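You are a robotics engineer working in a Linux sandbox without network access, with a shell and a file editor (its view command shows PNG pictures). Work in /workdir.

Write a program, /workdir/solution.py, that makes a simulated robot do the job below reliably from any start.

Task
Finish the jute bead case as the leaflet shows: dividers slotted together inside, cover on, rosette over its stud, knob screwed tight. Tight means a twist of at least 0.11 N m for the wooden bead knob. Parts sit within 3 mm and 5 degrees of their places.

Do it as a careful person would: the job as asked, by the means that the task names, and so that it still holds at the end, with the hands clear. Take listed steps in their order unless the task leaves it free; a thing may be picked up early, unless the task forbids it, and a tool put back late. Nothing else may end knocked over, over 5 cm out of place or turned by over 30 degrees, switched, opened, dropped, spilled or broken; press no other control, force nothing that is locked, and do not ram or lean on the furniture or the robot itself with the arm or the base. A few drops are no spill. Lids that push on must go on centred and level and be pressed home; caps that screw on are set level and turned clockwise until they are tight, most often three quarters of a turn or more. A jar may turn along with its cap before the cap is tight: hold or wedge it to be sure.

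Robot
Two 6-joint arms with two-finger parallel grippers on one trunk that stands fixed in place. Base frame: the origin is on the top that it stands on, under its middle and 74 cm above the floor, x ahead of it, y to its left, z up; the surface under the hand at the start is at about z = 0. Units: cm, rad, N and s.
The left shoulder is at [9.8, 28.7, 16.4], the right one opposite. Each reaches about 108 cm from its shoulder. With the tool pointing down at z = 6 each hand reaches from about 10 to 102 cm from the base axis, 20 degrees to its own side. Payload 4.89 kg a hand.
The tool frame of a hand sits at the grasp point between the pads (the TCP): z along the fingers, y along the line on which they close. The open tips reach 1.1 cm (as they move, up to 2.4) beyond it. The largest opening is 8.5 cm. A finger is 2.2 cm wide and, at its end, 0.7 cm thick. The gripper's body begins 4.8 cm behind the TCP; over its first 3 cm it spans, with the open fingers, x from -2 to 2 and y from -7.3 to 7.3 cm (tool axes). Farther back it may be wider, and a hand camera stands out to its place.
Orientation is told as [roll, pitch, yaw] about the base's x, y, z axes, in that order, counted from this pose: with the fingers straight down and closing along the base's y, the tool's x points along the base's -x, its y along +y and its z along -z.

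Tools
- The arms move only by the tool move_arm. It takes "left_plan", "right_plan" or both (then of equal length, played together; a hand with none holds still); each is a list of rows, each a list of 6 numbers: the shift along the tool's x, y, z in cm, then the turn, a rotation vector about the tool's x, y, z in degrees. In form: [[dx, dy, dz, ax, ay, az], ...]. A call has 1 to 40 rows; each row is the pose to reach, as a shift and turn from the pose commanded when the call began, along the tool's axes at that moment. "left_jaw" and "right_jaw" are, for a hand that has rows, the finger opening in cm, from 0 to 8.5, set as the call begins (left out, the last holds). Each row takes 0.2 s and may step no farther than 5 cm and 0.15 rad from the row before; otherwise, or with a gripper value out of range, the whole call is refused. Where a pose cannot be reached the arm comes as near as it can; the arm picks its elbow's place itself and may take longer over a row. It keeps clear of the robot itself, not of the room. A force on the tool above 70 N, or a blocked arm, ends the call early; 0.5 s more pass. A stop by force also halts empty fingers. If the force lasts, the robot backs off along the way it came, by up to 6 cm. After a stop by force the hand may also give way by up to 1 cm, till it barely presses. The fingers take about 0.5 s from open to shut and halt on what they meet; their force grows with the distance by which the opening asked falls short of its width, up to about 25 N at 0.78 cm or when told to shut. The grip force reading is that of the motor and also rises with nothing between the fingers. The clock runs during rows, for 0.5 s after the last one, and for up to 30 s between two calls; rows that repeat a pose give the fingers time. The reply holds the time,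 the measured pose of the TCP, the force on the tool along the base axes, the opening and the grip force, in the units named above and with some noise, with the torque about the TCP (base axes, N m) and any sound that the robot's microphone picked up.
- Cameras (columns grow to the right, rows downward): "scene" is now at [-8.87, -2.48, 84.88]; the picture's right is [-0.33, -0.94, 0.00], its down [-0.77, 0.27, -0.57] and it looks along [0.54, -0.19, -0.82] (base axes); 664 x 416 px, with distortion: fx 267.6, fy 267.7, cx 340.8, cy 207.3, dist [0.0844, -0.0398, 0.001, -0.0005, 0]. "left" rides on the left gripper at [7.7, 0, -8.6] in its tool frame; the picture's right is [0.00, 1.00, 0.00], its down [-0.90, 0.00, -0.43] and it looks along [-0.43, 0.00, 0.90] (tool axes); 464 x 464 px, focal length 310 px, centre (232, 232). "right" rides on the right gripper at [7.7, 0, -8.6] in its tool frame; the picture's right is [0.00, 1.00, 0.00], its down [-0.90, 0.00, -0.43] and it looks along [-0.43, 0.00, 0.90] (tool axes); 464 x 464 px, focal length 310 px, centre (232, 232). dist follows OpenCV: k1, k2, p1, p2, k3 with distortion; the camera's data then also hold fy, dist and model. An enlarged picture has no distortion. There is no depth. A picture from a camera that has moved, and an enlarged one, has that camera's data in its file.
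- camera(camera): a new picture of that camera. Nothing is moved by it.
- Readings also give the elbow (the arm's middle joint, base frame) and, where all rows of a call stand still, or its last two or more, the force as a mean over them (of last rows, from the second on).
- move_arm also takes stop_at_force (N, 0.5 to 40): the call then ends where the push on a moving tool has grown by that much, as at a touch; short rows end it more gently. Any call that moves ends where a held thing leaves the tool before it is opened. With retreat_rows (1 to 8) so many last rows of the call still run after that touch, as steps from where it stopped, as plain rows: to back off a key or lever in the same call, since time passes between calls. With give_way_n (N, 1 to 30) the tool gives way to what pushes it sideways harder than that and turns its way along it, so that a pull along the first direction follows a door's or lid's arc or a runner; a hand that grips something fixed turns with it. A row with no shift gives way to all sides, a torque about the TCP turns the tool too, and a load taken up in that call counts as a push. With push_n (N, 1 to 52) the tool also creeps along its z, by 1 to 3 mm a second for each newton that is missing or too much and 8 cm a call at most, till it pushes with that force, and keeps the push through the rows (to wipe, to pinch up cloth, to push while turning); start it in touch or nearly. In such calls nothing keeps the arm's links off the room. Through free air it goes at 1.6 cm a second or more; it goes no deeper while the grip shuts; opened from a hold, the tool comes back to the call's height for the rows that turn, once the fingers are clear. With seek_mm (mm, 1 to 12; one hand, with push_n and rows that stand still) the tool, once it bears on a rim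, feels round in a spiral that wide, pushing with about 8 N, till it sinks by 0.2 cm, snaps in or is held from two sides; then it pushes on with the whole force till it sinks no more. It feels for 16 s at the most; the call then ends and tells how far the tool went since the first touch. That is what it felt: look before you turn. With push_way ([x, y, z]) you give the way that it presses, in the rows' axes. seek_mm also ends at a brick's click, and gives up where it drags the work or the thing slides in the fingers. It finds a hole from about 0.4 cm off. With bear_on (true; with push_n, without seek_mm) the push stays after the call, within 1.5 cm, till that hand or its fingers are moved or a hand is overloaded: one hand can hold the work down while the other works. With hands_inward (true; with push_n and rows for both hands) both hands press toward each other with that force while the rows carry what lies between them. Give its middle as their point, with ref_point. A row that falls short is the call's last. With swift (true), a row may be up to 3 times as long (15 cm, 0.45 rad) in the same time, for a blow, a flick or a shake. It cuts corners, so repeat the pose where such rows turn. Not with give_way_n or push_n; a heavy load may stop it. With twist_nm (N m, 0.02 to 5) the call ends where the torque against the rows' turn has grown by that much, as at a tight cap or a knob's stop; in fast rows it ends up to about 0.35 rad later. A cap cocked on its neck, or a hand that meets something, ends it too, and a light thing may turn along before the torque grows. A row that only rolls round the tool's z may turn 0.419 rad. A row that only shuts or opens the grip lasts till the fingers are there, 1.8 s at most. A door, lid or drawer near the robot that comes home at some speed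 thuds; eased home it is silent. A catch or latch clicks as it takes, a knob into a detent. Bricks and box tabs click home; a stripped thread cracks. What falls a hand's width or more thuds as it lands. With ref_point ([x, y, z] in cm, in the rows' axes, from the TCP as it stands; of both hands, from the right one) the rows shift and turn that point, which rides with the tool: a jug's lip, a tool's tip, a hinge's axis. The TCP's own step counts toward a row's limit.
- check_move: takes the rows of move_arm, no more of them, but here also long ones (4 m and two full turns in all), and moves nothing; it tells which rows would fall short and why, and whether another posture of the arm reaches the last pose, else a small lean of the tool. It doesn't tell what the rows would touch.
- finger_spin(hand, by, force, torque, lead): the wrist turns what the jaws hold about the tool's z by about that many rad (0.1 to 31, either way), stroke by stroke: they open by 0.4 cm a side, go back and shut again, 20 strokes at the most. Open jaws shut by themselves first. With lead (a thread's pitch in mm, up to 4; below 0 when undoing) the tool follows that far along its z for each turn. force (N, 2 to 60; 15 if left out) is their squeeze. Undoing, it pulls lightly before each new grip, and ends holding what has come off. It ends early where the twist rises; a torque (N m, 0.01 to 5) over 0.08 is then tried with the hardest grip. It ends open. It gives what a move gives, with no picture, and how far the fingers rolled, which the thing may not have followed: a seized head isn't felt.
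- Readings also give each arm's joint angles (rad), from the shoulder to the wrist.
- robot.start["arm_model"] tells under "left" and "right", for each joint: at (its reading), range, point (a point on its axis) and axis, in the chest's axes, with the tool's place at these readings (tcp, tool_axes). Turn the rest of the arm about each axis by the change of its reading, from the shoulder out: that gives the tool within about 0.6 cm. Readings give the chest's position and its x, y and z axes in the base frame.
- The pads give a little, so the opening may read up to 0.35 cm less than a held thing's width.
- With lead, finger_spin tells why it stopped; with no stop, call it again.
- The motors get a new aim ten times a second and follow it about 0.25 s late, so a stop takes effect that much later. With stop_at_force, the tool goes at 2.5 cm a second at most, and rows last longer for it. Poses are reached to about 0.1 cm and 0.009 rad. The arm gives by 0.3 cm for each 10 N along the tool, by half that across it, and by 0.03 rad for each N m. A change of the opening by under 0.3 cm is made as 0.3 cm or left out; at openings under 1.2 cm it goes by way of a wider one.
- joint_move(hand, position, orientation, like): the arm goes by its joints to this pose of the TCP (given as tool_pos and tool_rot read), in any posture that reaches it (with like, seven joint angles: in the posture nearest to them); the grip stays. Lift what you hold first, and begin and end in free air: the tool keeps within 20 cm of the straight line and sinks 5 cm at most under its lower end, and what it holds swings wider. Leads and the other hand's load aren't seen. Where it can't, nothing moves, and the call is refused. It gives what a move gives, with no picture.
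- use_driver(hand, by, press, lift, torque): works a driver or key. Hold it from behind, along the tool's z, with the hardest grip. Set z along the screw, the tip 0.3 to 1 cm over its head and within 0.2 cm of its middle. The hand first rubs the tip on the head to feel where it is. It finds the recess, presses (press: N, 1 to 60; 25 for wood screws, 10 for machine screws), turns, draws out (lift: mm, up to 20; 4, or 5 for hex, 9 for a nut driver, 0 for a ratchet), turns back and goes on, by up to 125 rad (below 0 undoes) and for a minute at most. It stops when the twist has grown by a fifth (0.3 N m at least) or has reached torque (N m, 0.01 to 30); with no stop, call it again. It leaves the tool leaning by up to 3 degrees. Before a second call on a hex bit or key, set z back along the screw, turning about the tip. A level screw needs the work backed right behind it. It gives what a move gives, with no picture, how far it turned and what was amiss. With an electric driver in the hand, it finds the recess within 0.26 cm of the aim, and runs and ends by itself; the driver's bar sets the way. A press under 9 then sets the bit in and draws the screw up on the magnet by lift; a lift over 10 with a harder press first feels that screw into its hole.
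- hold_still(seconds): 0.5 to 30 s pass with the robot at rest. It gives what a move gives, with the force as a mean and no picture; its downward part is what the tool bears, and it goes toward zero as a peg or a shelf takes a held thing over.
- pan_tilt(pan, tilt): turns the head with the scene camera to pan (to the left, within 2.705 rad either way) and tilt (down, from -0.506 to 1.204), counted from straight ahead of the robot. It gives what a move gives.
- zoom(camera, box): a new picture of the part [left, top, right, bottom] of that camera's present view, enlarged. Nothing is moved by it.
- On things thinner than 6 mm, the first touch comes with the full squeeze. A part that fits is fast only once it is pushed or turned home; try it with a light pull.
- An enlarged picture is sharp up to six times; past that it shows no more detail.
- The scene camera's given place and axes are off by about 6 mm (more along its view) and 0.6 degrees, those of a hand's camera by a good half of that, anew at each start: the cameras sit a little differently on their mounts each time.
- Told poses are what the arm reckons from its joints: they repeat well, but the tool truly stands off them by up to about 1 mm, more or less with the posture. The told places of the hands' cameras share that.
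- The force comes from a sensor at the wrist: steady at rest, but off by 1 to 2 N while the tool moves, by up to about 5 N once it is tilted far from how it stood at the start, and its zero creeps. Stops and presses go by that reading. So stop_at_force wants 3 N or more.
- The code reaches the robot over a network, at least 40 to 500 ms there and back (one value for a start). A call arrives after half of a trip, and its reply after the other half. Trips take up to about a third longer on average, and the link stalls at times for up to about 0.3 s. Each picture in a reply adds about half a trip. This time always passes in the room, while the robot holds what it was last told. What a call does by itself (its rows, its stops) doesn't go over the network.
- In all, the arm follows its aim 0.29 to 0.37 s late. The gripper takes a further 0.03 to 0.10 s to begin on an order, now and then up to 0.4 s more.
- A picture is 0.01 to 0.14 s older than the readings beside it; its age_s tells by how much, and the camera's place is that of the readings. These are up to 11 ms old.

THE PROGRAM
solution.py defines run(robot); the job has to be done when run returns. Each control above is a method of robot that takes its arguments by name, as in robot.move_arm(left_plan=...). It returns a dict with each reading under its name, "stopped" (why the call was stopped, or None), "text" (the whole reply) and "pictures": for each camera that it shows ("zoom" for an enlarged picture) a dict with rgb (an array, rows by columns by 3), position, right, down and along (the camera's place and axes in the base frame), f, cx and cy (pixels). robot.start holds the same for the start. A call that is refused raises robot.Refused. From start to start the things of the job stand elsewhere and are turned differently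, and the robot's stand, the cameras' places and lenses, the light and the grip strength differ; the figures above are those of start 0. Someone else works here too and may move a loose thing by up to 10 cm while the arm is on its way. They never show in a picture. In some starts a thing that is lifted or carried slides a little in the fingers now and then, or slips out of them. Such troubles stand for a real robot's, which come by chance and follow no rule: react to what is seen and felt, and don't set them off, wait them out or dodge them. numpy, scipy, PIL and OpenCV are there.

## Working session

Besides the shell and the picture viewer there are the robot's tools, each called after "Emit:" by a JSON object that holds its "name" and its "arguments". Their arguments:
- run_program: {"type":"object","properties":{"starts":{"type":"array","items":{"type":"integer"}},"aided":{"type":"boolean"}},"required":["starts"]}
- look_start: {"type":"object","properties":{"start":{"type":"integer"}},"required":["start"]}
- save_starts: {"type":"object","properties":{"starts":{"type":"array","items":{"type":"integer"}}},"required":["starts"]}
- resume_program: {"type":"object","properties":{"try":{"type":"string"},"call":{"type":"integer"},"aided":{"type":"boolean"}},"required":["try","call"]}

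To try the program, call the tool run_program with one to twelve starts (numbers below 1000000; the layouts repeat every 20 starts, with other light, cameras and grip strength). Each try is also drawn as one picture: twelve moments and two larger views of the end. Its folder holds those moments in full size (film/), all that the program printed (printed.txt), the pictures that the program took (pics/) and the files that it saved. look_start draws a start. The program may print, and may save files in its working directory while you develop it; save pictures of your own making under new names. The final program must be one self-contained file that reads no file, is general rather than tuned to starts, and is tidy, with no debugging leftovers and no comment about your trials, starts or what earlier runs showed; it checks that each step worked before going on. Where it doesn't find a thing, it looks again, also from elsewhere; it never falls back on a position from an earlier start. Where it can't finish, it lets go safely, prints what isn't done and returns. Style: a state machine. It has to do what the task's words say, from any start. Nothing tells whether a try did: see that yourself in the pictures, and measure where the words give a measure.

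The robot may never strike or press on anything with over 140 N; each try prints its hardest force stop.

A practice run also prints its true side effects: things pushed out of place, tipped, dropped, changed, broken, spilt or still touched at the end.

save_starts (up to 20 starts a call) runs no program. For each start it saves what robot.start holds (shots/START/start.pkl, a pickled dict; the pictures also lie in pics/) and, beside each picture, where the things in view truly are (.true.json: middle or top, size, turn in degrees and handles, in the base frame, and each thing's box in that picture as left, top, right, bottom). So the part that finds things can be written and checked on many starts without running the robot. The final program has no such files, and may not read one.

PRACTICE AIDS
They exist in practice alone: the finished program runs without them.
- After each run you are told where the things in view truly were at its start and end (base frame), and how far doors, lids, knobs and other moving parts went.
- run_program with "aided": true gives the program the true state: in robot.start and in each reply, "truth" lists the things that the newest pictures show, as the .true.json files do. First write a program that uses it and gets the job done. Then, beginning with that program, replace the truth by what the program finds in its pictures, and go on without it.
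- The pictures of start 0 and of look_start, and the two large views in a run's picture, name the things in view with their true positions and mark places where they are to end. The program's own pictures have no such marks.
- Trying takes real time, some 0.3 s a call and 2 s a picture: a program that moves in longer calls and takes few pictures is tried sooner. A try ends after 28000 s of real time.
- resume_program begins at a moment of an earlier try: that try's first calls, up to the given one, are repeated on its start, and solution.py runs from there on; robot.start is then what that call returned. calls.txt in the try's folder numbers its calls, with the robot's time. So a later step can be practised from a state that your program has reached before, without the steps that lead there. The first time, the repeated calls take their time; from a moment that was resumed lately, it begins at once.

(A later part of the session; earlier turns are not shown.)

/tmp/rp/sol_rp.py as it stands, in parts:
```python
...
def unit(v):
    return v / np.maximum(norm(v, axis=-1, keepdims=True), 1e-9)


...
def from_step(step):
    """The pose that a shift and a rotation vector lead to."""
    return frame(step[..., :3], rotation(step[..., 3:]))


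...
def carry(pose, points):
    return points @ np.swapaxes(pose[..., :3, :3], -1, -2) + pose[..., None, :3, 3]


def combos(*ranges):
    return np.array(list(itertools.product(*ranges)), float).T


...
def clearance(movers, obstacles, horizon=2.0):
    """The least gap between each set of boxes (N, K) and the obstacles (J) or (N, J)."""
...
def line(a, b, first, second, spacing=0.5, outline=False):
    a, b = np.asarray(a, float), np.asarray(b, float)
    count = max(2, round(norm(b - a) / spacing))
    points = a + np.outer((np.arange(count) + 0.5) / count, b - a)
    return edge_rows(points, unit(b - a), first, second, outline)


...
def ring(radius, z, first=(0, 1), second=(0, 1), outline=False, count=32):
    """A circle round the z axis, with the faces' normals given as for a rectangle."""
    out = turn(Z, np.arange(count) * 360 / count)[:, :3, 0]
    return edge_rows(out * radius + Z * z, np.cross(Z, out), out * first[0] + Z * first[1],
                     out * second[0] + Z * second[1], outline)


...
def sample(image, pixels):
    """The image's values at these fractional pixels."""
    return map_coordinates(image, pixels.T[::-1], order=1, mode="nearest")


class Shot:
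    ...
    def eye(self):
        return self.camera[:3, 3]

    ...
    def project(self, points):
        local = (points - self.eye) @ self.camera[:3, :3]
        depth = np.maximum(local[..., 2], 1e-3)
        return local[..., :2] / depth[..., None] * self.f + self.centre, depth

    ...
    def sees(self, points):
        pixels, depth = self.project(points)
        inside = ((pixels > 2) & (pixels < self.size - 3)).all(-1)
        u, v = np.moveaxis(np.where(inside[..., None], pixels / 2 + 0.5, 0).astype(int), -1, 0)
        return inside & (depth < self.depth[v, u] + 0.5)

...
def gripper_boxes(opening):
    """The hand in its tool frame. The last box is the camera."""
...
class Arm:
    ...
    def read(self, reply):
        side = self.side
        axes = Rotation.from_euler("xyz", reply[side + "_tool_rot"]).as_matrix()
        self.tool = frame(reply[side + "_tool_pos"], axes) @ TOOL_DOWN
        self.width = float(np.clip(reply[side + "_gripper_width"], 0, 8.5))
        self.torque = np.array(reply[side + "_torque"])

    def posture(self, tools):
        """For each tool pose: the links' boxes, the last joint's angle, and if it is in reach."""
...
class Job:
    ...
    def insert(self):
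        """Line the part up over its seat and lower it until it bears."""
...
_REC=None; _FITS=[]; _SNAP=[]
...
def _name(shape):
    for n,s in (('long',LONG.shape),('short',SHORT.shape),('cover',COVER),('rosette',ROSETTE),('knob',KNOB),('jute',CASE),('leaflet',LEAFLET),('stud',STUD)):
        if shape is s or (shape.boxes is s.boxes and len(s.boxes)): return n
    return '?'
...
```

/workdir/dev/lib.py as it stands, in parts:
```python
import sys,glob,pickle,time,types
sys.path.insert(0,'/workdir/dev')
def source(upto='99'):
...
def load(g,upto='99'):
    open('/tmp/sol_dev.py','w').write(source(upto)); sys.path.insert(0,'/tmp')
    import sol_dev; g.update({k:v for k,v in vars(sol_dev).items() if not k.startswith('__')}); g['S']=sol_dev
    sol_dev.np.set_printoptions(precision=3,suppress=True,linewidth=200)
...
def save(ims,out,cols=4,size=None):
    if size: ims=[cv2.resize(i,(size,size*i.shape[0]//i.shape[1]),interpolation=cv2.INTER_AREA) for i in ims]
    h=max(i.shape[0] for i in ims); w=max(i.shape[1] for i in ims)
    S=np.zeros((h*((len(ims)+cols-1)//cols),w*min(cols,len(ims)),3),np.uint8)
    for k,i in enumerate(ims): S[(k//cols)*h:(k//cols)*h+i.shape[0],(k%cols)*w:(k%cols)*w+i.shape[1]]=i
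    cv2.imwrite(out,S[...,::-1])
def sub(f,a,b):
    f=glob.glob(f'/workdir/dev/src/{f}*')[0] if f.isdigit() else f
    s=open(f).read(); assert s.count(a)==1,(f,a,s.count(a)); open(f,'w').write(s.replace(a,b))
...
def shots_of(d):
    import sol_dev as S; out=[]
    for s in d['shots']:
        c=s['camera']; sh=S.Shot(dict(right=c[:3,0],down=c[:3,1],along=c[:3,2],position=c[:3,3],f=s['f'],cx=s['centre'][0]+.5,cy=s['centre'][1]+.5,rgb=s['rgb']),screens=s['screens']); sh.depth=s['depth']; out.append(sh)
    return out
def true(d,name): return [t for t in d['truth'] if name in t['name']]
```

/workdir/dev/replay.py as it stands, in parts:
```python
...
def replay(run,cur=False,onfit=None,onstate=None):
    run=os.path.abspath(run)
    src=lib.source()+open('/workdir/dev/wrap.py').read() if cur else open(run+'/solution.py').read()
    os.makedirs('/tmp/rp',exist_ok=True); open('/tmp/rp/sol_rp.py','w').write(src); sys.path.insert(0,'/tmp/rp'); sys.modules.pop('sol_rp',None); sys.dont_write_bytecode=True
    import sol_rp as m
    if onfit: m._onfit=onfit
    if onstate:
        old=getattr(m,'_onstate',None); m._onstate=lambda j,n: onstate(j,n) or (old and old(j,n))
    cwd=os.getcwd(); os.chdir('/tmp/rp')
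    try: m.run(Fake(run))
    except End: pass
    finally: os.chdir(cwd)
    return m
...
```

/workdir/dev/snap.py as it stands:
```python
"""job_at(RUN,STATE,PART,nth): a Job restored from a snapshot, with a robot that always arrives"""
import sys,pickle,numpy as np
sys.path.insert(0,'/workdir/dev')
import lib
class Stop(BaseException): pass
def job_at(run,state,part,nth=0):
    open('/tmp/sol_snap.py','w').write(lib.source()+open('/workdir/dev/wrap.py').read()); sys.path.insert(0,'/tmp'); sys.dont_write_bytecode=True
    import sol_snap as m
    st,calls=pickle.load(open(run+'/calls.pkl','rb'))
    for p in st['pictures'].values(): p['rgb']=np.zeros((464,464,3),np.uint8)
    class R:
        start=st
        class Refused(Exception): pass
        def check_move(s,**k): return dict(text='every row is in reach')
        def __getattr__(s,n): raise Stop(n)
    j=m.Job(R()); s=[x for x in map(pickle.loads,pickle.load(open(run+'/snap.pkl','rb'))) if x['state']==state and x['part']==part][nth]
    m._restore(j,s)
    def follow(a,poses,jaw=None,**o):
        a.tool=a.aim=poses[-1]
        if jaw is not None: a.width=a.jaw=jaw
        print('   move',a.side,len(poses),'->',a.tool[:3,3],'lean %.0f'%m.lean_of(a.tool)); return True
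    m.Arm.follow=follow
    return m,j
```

View /workdir/pics/a.png

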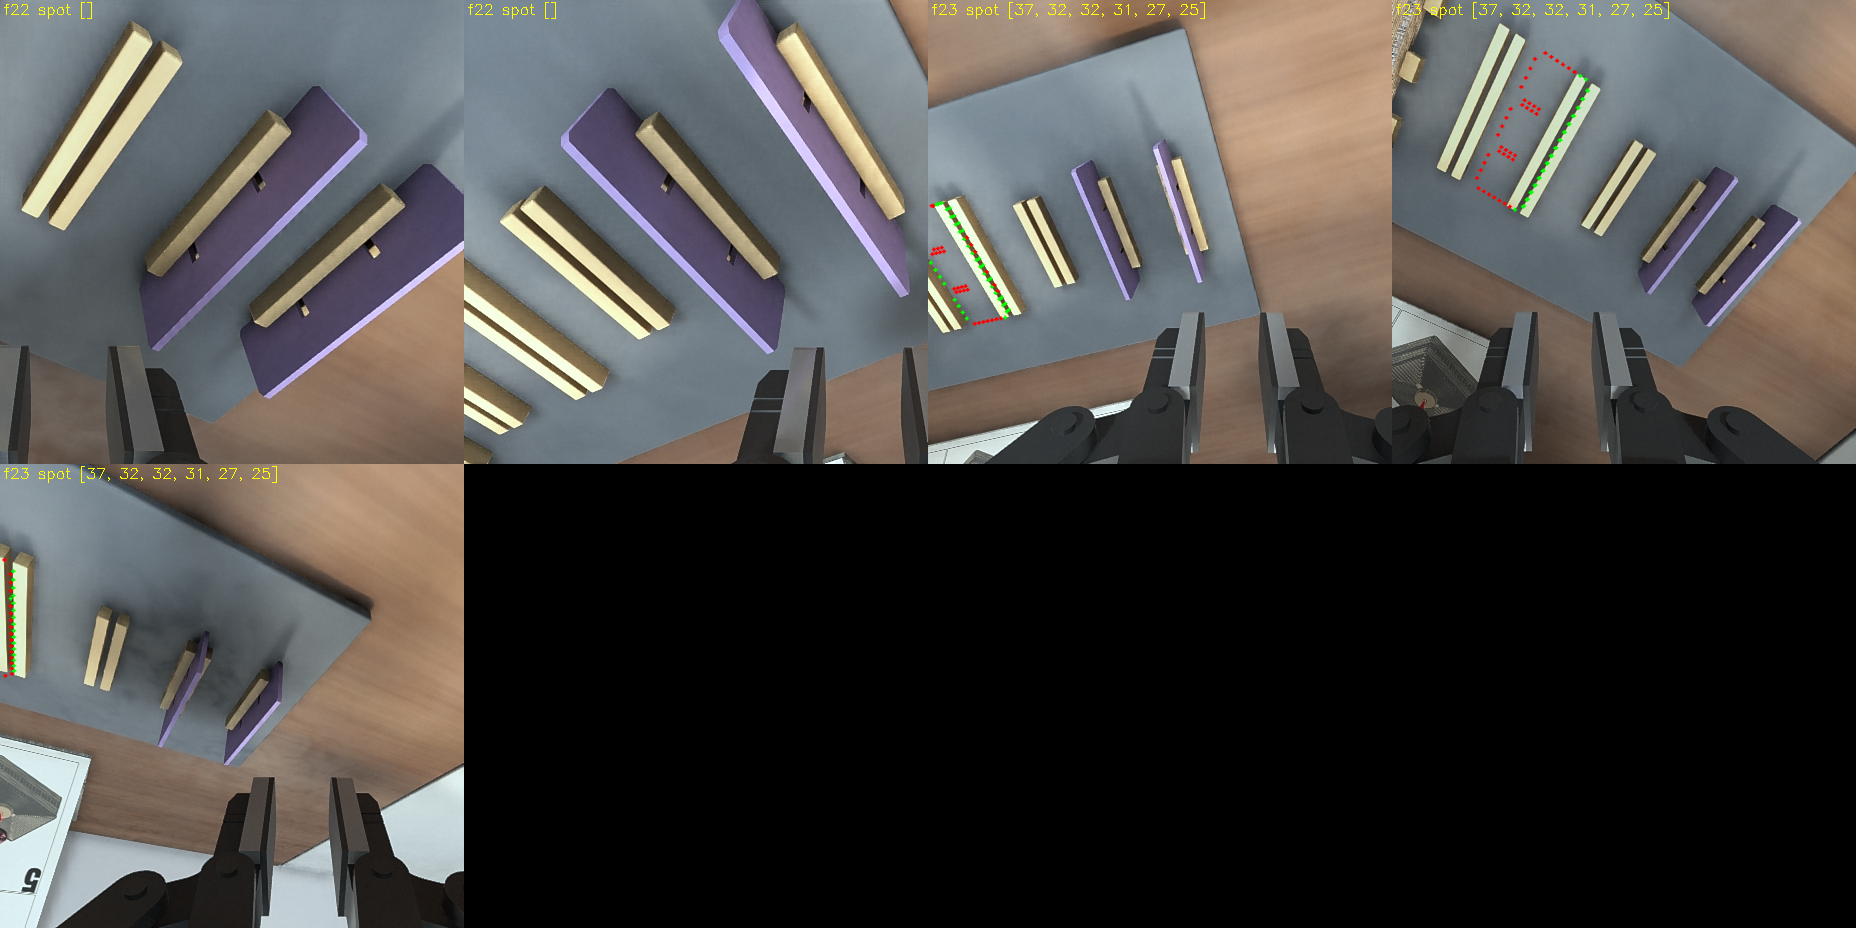

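```bash
cd /workdir && cat > dev/grab.py <<'E'
"""grab.py RUN...: save the shots of all fits to data/RUN.pkl (pictures by file name)"""
import sys,os; sys.path.insert(0,'/workdir/dev')
import replay,pickle,numpy as np,cv2
os.makedirs('/workdir/data',exist_ok=True)
for run in sys.argv[1:]:
    D={}; J=[]
    def onfit(i,tag,shape,shots,f):
        import sol_rp as m
        j=J[-1]; h=j.holder
        D[i]=dict(tag=tag,name=m._name(shape),shots=[dict(jpg=cv2.imencode('.jpg',s.rgb[...,::-1],[1,97,cv2.IMWRITE_JPEG_SAMPLING_FACTOR,cv2.IMWRITE_JPEG_SAMPLING_FACTOR_444])[1],camera=s.camera,f=s.f,centre=s.centre,screens=s.screens,depth=s.depth.astype(np.float16),squeeze=s.squeeze) for s in shots],pose=f.pose if f else None,support=f.support if f else 0,truth=m._REC.truth,tool=h and h.tool,width=h and h.width,grip=h and h.grip,board=j.cell.board,leaflet=j.cell.leaflet,poses=[p.pose for p in j.cell.parts],part=j.part and j.cell.parts.index(j.part))
    replay.replay(run,onstate=lambda j,n:J.append(j),onfit=onfit)
    pickle.dump(D,open('/workdir/data/'+os.path.basename(run.rstrip('/'))+'.pkl','wb'))
E
python3 - <<'E'
import sys; sys.path.insert(0,'/workdir/dev')
from lib import sub
sub('/workdir/dev/lib.py',"rgb=s['rgb']),screens=s['screens']); sh.depth=s['depth']; out.append(sh)","rgb=s['rgb'] if 'rgb' in s else cv2.imdecode(s['jpg'],1)[...,::-1].copy()),screens=s['screens']); sh.depth=np.float32(s['depth']); sh.squeeze=s.get('squeeze',np.eye(4)); out.append(sh)")
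sub('/workdir/dev/replay.py',"os.makedirs('/tmp/rp',exist_ok=True); open('/tmp/rp/sol_rp.py','w').write(src); sys.path.insert(0,'/tmp/rp')","tmp='/tmp/rp%d'%os.getpid(); os.makedirs(tmp,exist_ok=True); open(tmp+'/sol_rp.py','w').write(src); sys.path.insert(0,tmp)")
sub('/workdir/dev/replay.py',"os.chdir('/tmp/rp')","os.chdir(tmp)")
E
(python3 dev/grab.py runs/018_start0 runs/018_start2 runs/018_start3 runs/020_start4 >/dev/null & python3 dev/grab.py runs/020_start2 runs/020_start5 runs/020_start6 > /dev/null; wait); ls -la data; ls shots | wc -l; ls shots/0 shots/0/pics
```

```text
total 134764
drwxr-xr-x 2 agent agent     4096 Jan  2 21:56 .
drwxr-xr-x 8 agent agent     4096 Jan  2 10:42 ..
-rw-r--r-- 1 agent agent 19068966 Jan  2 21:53 018_start0.pkl
-rw-r--r-- 1 agent agent 16889670 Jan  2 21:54 018_start2.pkl
-rw-r--r-- 1 agent agent 20956806 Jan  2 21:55 018_start3.pkl
-rw-r--r-- 1 agent agent 16128346 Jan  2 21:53 020_start2.pkl
-rw-r--r-- 1 agent agent  8063983 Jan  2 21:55 020_start4.pkl
-rw-r--r-- 1 agent agent 25807277 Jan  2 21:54 020_start5.pkl
-rw-r--r-- 1 agent agent 21500270 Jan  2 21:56 020_start6.pkl
-rw-r--r-- 1 agent agent  9557719 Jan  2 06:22 cov7.pkl
20
shots/0:
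pics
start.pkl

shots/0/pics:
000_left.json
000_left.png
000_left.true.json
000_right.json
000_right.png
000_right.true.json
000_scene.json
000_scene.png
000_scene.true.json
```

```bash
cd /workdir && cat > dev/k1.py <<'E'
import sys; sys.path.insert(0,'dev')
import lib,pickle,cv2,glob,json
lib.load(globals())
# colours from the start pictures of all layouts (true boxes) as a contact sheet
ims=[]
for s in range(20):
    im=cv2.imread(f'shots/{s}/pics/000_scene.png')[...,::-1]; T=json.load(open(f'shots/{s}/pics/000_scene.true.json'))
    T=T if isinstance(T,list) else T.get('things',T)
    B=np.array([t['box'] for t in T if any(k in t['name'] for k in('divider','rosette','knob','jute')) and t.get('box')])
    l,t=B[:,:2].min(0)-6; r,b=B[:,2:].max(0)+6
    c=im[max(int(t),0):int(b),max(int(l),0):int(r)]; ims.append(cv2.resize(c,(380,190),interpolation=cv2.INTER_CUBIC))
lib.save(ims,'pics/a.png',4)
def pts(name):
    if name in('long','short'):
        h=7.4 if name=='long' else 4.9
        x,z=combos(np.linspace(-h+.6,h-.6,12),(-1.2,0,1.2)); return np.stack([x,0*x,z],1)
    if name=='rosette': return np.vstack([ring(r,.3,count=12)[:,:3] for r in(1.3,2.0)])
    if name=='knob': return None
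for f in sorted(glob.glob('data/0*.pkl')):
    D=pickle.load(open(f,'rb')); out={}
    for i,d in D.items():
        if d['pose'] is None or d['name'] not in('long','short','rosette','knob') or d['support']<.45: continue
        T=lib.true(d,d['name'])
        if not T or min(norm(d['pose'][:3,3]-t['centre']) for t in T)>.3: continue
        for s in lib.shots_of(d):
            P=pts(d['name'])
            if P is None: P=d['pose'][:3,3]+ring(.75,0,count=12)[:,:3]@s.camera[:3,:3].T+unit(s.eye-d['pose'][:3,3])*.8
            else:
                if abs(unit(s.eye-d['pose'][:3,3])@d['pose'][:3,2 if d['name']=='rosette' else 1])<.3: continue
                P=carry(d['pose'],P)
            P=P[s.sees(P)]
            if len(P)<6: continue
            px=s.project(P)[0]; C=np.stack([sample(cv2.blur(s.colours[...,k],(3,3)),px) for k in range(3)],1)
            out.setdefault(d['name'].replace('long','div').replace('short','div'),[]).append(np.median(C,0))
            B=carry(d['board'],np.array([(x,y,.9) for x in range(-36,37,3) for y in(-9.5,9.5)])); B=B[s.sees(B)]
            if len(B)>3: out.setdefault('board',[]).append(np.median(np.stack([sample(s.colours[...,k],s.project(B)[0]) for k in range(3)],1),0))
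    print(f[5:-4],' | '.join(f"{k} r {np.percentile(v,5,0)[1]:.2f}..{np.percentile(v,95,0)[1]:.2f} y {np.percentile(v,5,0)[2]:.2f}..{np.percentile(v,95,0)[2]:.2f}" for k,v in sorted(out.items())))
E
python3 dev/k1.py
```

```text
018_start0 board r -0.02..0.03 y -0.04..0.03 | div r 0.23..0.39 y -0.15..0.27 | knob r 0.70..0.80 y 0.32..0.39 | rosette r 0.80..0.96 y 0.09..0.18
018_start2 board r 0.06..0.14 y -0.01..0.05 | div r 0.25..0.48 y -0.11..0.30 | knob r 0.59..0.83 y 0.23..0.39 | rosette r 0.95..0.98 y 0.14..0.17
018_start3 board r -0.12..0.02 y -0.10..-0.02 | div r 0.06..0.35 y -0.19..0.26 | knob r 0.53..0.83 y 0.22..0.37 | rosette r 0.63..0.84 y 0.02..0.12
020_start2 board r 0.06..0.13 y -0.01..0.04 | div r 0.25..0.49 y -0.11..0.30 | rosette r 0.97..1.01 y 0.17..0.18
020_start4 board r -0.07..0.02 y -0.06..0.01 | div r -0.00..0.23 y 0.03..0.25
020_start5 board r 0.01..0.04 y -0.04..-0.01 | div r 0.15..0.40 y -0.14..0.28 | knob r 0.63..0.72 y 0.26..0.31 | rosette r 0.74..0.95 y 0.08..0.14
020_start6 board r -0.16..0.03 y -0.10..-0.00 | div r 0.08..0.42 y -0.19..0.24
```

View /workdir/pics/a.png

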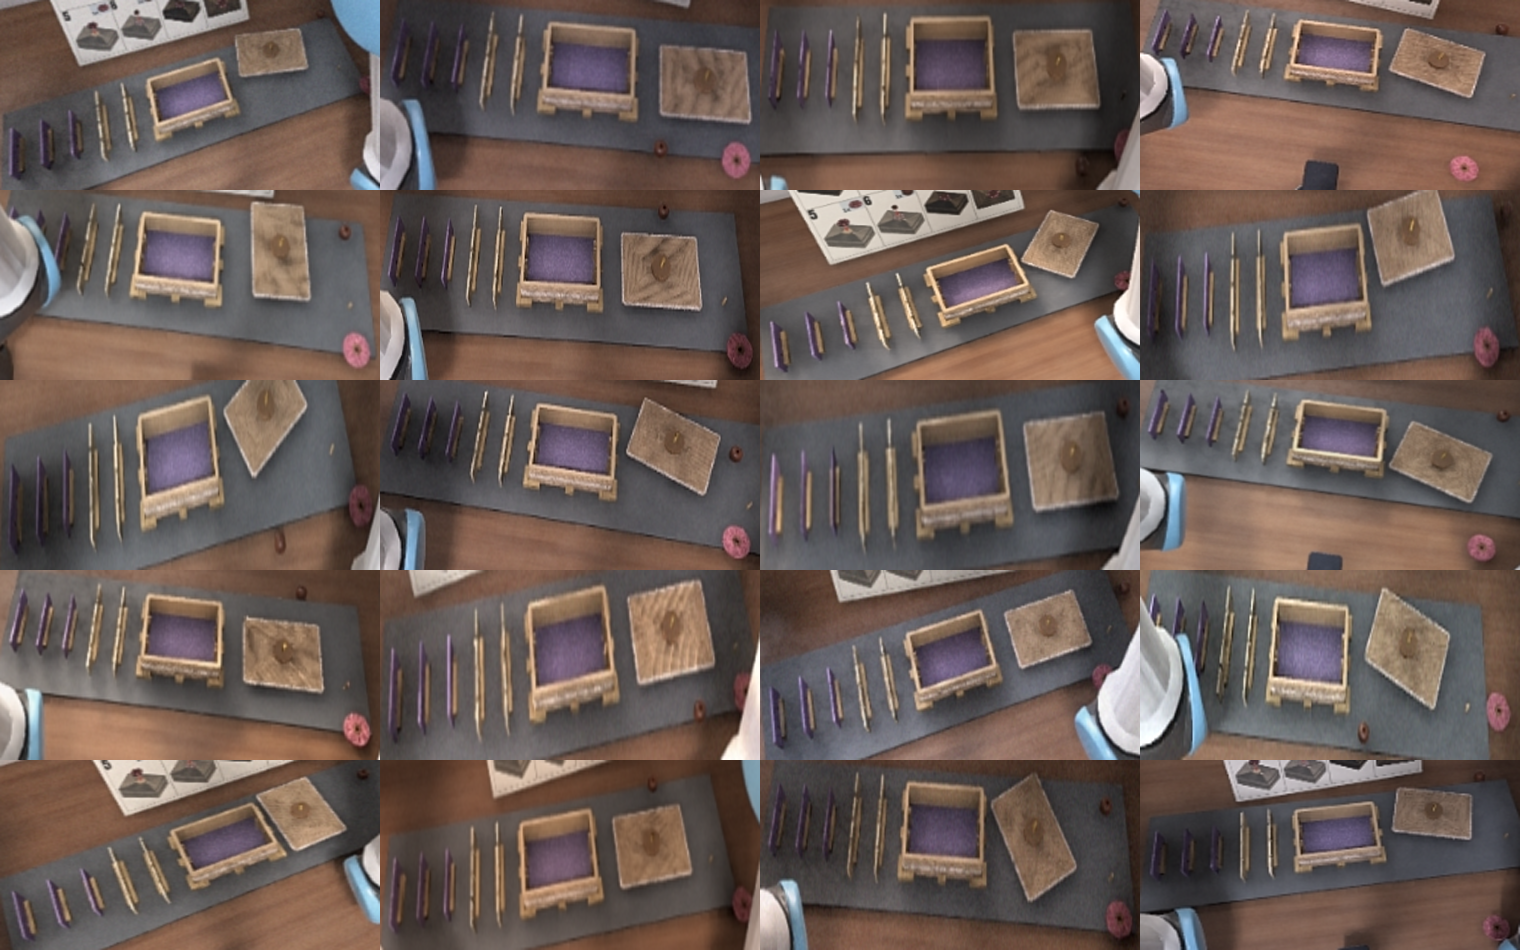

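```bash
cd /workdir && cat > dev/k2.py <<'E'
import sys; sys.path.insert(0,'dev')
import lib,pickle,cv2,glob,json
lib.load(globals())
def pts(name):
    if name in('long','short'):
        h=7.4 if name=='long' else 4.9
        x,z=combos(np.linspace(-h+.6,h-.6,12),(-1.2,0,1.2)); return np.stack([x,0*x,z],1)
    if name=='rosette': return np.vstack([ring(r,.3,count=12)[:,:3] for r in(1.3,2.0)])
cols=dict(long=(230,200,0),short=(150,80,255),rosette=(255,100,180),knob=(255,40,0),board=(150,150,150),table=(0,200,120))
ims=[np.zeros((520,760,3),np.uint8) for _ in range(2)]
for f in sorted(glob.glob('data/0*.pkl')):
    D=pickle.load(open(f,'rb'))
    for i,d in D.items():
        if d['pose'] is None or d['name'] not in('long','short','rosette','knob') or d['support']<.45: continue
        T=lib.true(d,d['name'])
        if not T or min(norm(d['pose'][:3,3]-t['centre']) for t in T)>.3: continue
        for s in lib.shots_of(d):
            P=pts(d['name'])
            if P is None: P=d['pose'][:3,3]+ring(.75,0,count=12)[:,:3]@s.camera[:3,:3].T+unit(s.eye-d['pose'][:3,3])*.8
            else:
                if abs(unit(s.eye-d['pose'][:3,3])@d['pose'][:3,2 if d['name']=='rosette' else 1])<.3: continue
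                P=carry(d['pose'],P)
            B=carry(d['board'],np.array([(x,y,.9) for x in range(-36,37,3) for y in(-9.5,9.5)])); Tb=carry(d['board'],np.array([(x,y,0) for x in range(-36,37,3) for y in(-14,14)]))
            bl=cv2.blur(s.colours,(5,5))
            def C(P):
                P=P[s.sees(P)]; return np.stack([sample(bl[...,k],s.project(P)[0]) for k in range(3)],1)
            b=C(B)
            for k,c in ((d['name'],C(P)),('board',b[::3]),('table',C(Tb)[::3])):
                for im,w in zip(ims,(np.zeros(3),np.median(b,0) if len(b)>3 else None)):
                    if w is None: continue
                    for _,r,y in c-w: cv2.circle(im,(int(200+r*450),int(330-y*600)),1,cols[k],-1)
for im in ims:
    for r in np.arange(-.4,1.3,.2): cv2.line(im,(int(200+r*450),0),(int(200+r*450),520),(70,70,70)); cv2.putText(im,'%.1f'%r,(int(200+r*450),515),0,.4,(255,255,255))
    for y in np.arange(-.3,.55,.1): cv2.line(im,(0,int(330-y*600)),(760,int(330-y*600)),(70,70,70)); cv2.putText(im,'%.1f'%y,(0,int(330-y*600)),0,.4,(255,255,255))
lib.save(ims,'pics/a.png',2)
E
python3 dev/k2.py
```

```text
(no output)
```

View /workdir/pics/a.png

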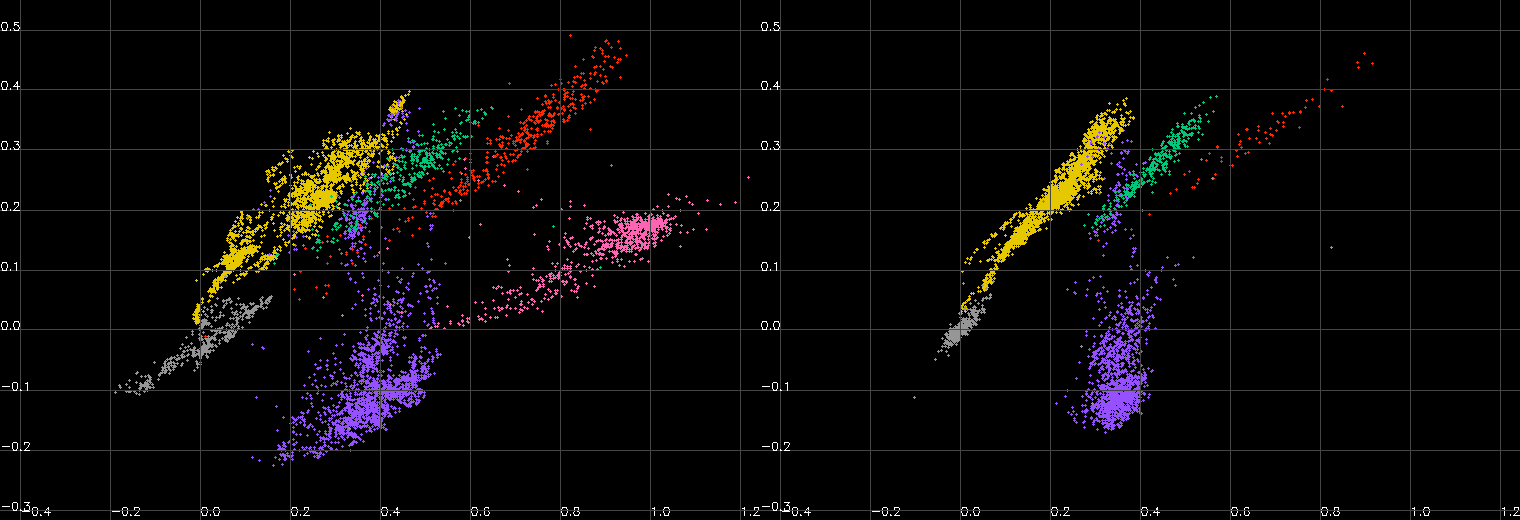

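```bash
cd /workdir && cat > dev/d6.py <<'E'
import sys; sys.path.insert(0,'dev')
import snap,numpy as np,pickle,glob,re,lib,cv2
m,j=snap.job_at('runs/020_start2','reach',6); c=j.cell
rows=[]
for run in glob.glob('runs/01[6-8]*')+glob.glob('runs/020*'):
    st,calls=pickle.load(open(run+'/calls.pkl','rb')); last=st
    for n,k,r in calls:
        if isinstance(r,str): continue
        if n=='check_move':
            a=c.arms['right_plan' in k]; a.read(last); P=np.array(k[a.side+'_plan']); P[:,3:]=np.radians(P[:,3:]); T=a.tool@m.from_step(P)
            t=r['text']; bad=set()
            if 'every row' not in t:
                if "robot's body" not in t: continue
                bad=set(int(x)-1 for x in re.findall(r'\d+',t.split('(')[0].split(':')[1]))
            L=a.posture(T)[0]; w=T[:,:3,3]-a.hand*T[:,:3,2]
            for i in range(len(T)):
                if bad and i>min(bad): break
                H=T[i,None,None]@m.gripper_boxes(6.4)
                rows.append((i in bad,np.linalg.norm((w[i]-a.base)[:2]),m.clearance(H,L[i:i+1,:1],9)[0],m.clearance(L[i:i+1,2:],L[i:i+1,:1],9)[0],m.clearance(L[i:i+1,2:],c.stands,9)[0],m.clearance(H,c.stands,9)[0]))
        elif 'left_tool_pos' in r: last=r
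R=np.array(rows); b=R[:,0]>0; print(len(R),b.sum())
print('bad',np.percentile(R[b,1:],[0,25,50,75,100],0).round(1).T); print('ok',np.percentile(R[~b,1:],[0,.3,1,3,10],0).round(1).T)
lib.load(globals())
for f in ('018_start3','020_start6'):
    D=pickle.load(open(f'data/{f}.pkl','rb')); o=[]
    for i,d in D.items():
        if d['tag']!='check': continue
        for s in lib.shots_of(d):
            B=carry(d['board'],np.array([(x,y,.9) for x in range(-36,37,2) for y in(-9.5,-8,8,9.5)])); B=B[s.sees(B)]
            o.append('%.2f,%.2f'%tuple(np.median(sample(s.colours[...,k],s.project(B)[0])) for k in(1,2)) if len(B)>3 else '-')
    print(o[::2]); print(o[1::2])
E
python3 dev/d6.py
```

```text
8131 104
bad [[18.3 26.5 27.3 27.5 29.9]
 [-0.5  1.8  2.1  2.4  9. ]
 [ 1.6  6.4  6.9  7.6  9. ]
 [ 0.8  2.1  2.9  3.6  9. ]
 [ 1.2  2.3  2.9  3.7  8.6]]
ok [[17.7 20.  21.2 22.9 25.2]
 [-0.4  0.3  0.8  1.5  2.9]
 [ 2.3  3.2  4.8  6.1  7.9]
 [ 0.2  1.9  2.8  3.8  6. ]
 [ 0.   1.6  2.   2.6  4.7]]
['0.01,-0.03', '0.01,-0.03', '0.01,-0.03', '0.01,-0.03', '0.02,-0.03', '0.02,-0.02', '-', '-']
['-0.12,-0.09', '-0.11,-0.09', '-0.12,-0.09', '-0.12,-0.09', '-0.12,-0.09', '-0.11,-0.09', '-', '-']
['-0.13,-0.06', '-0.16,-0.10', '-0.17,-0.10']
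['0.05,0.01', '0.02,-0.01', '0.08,0.03']
```

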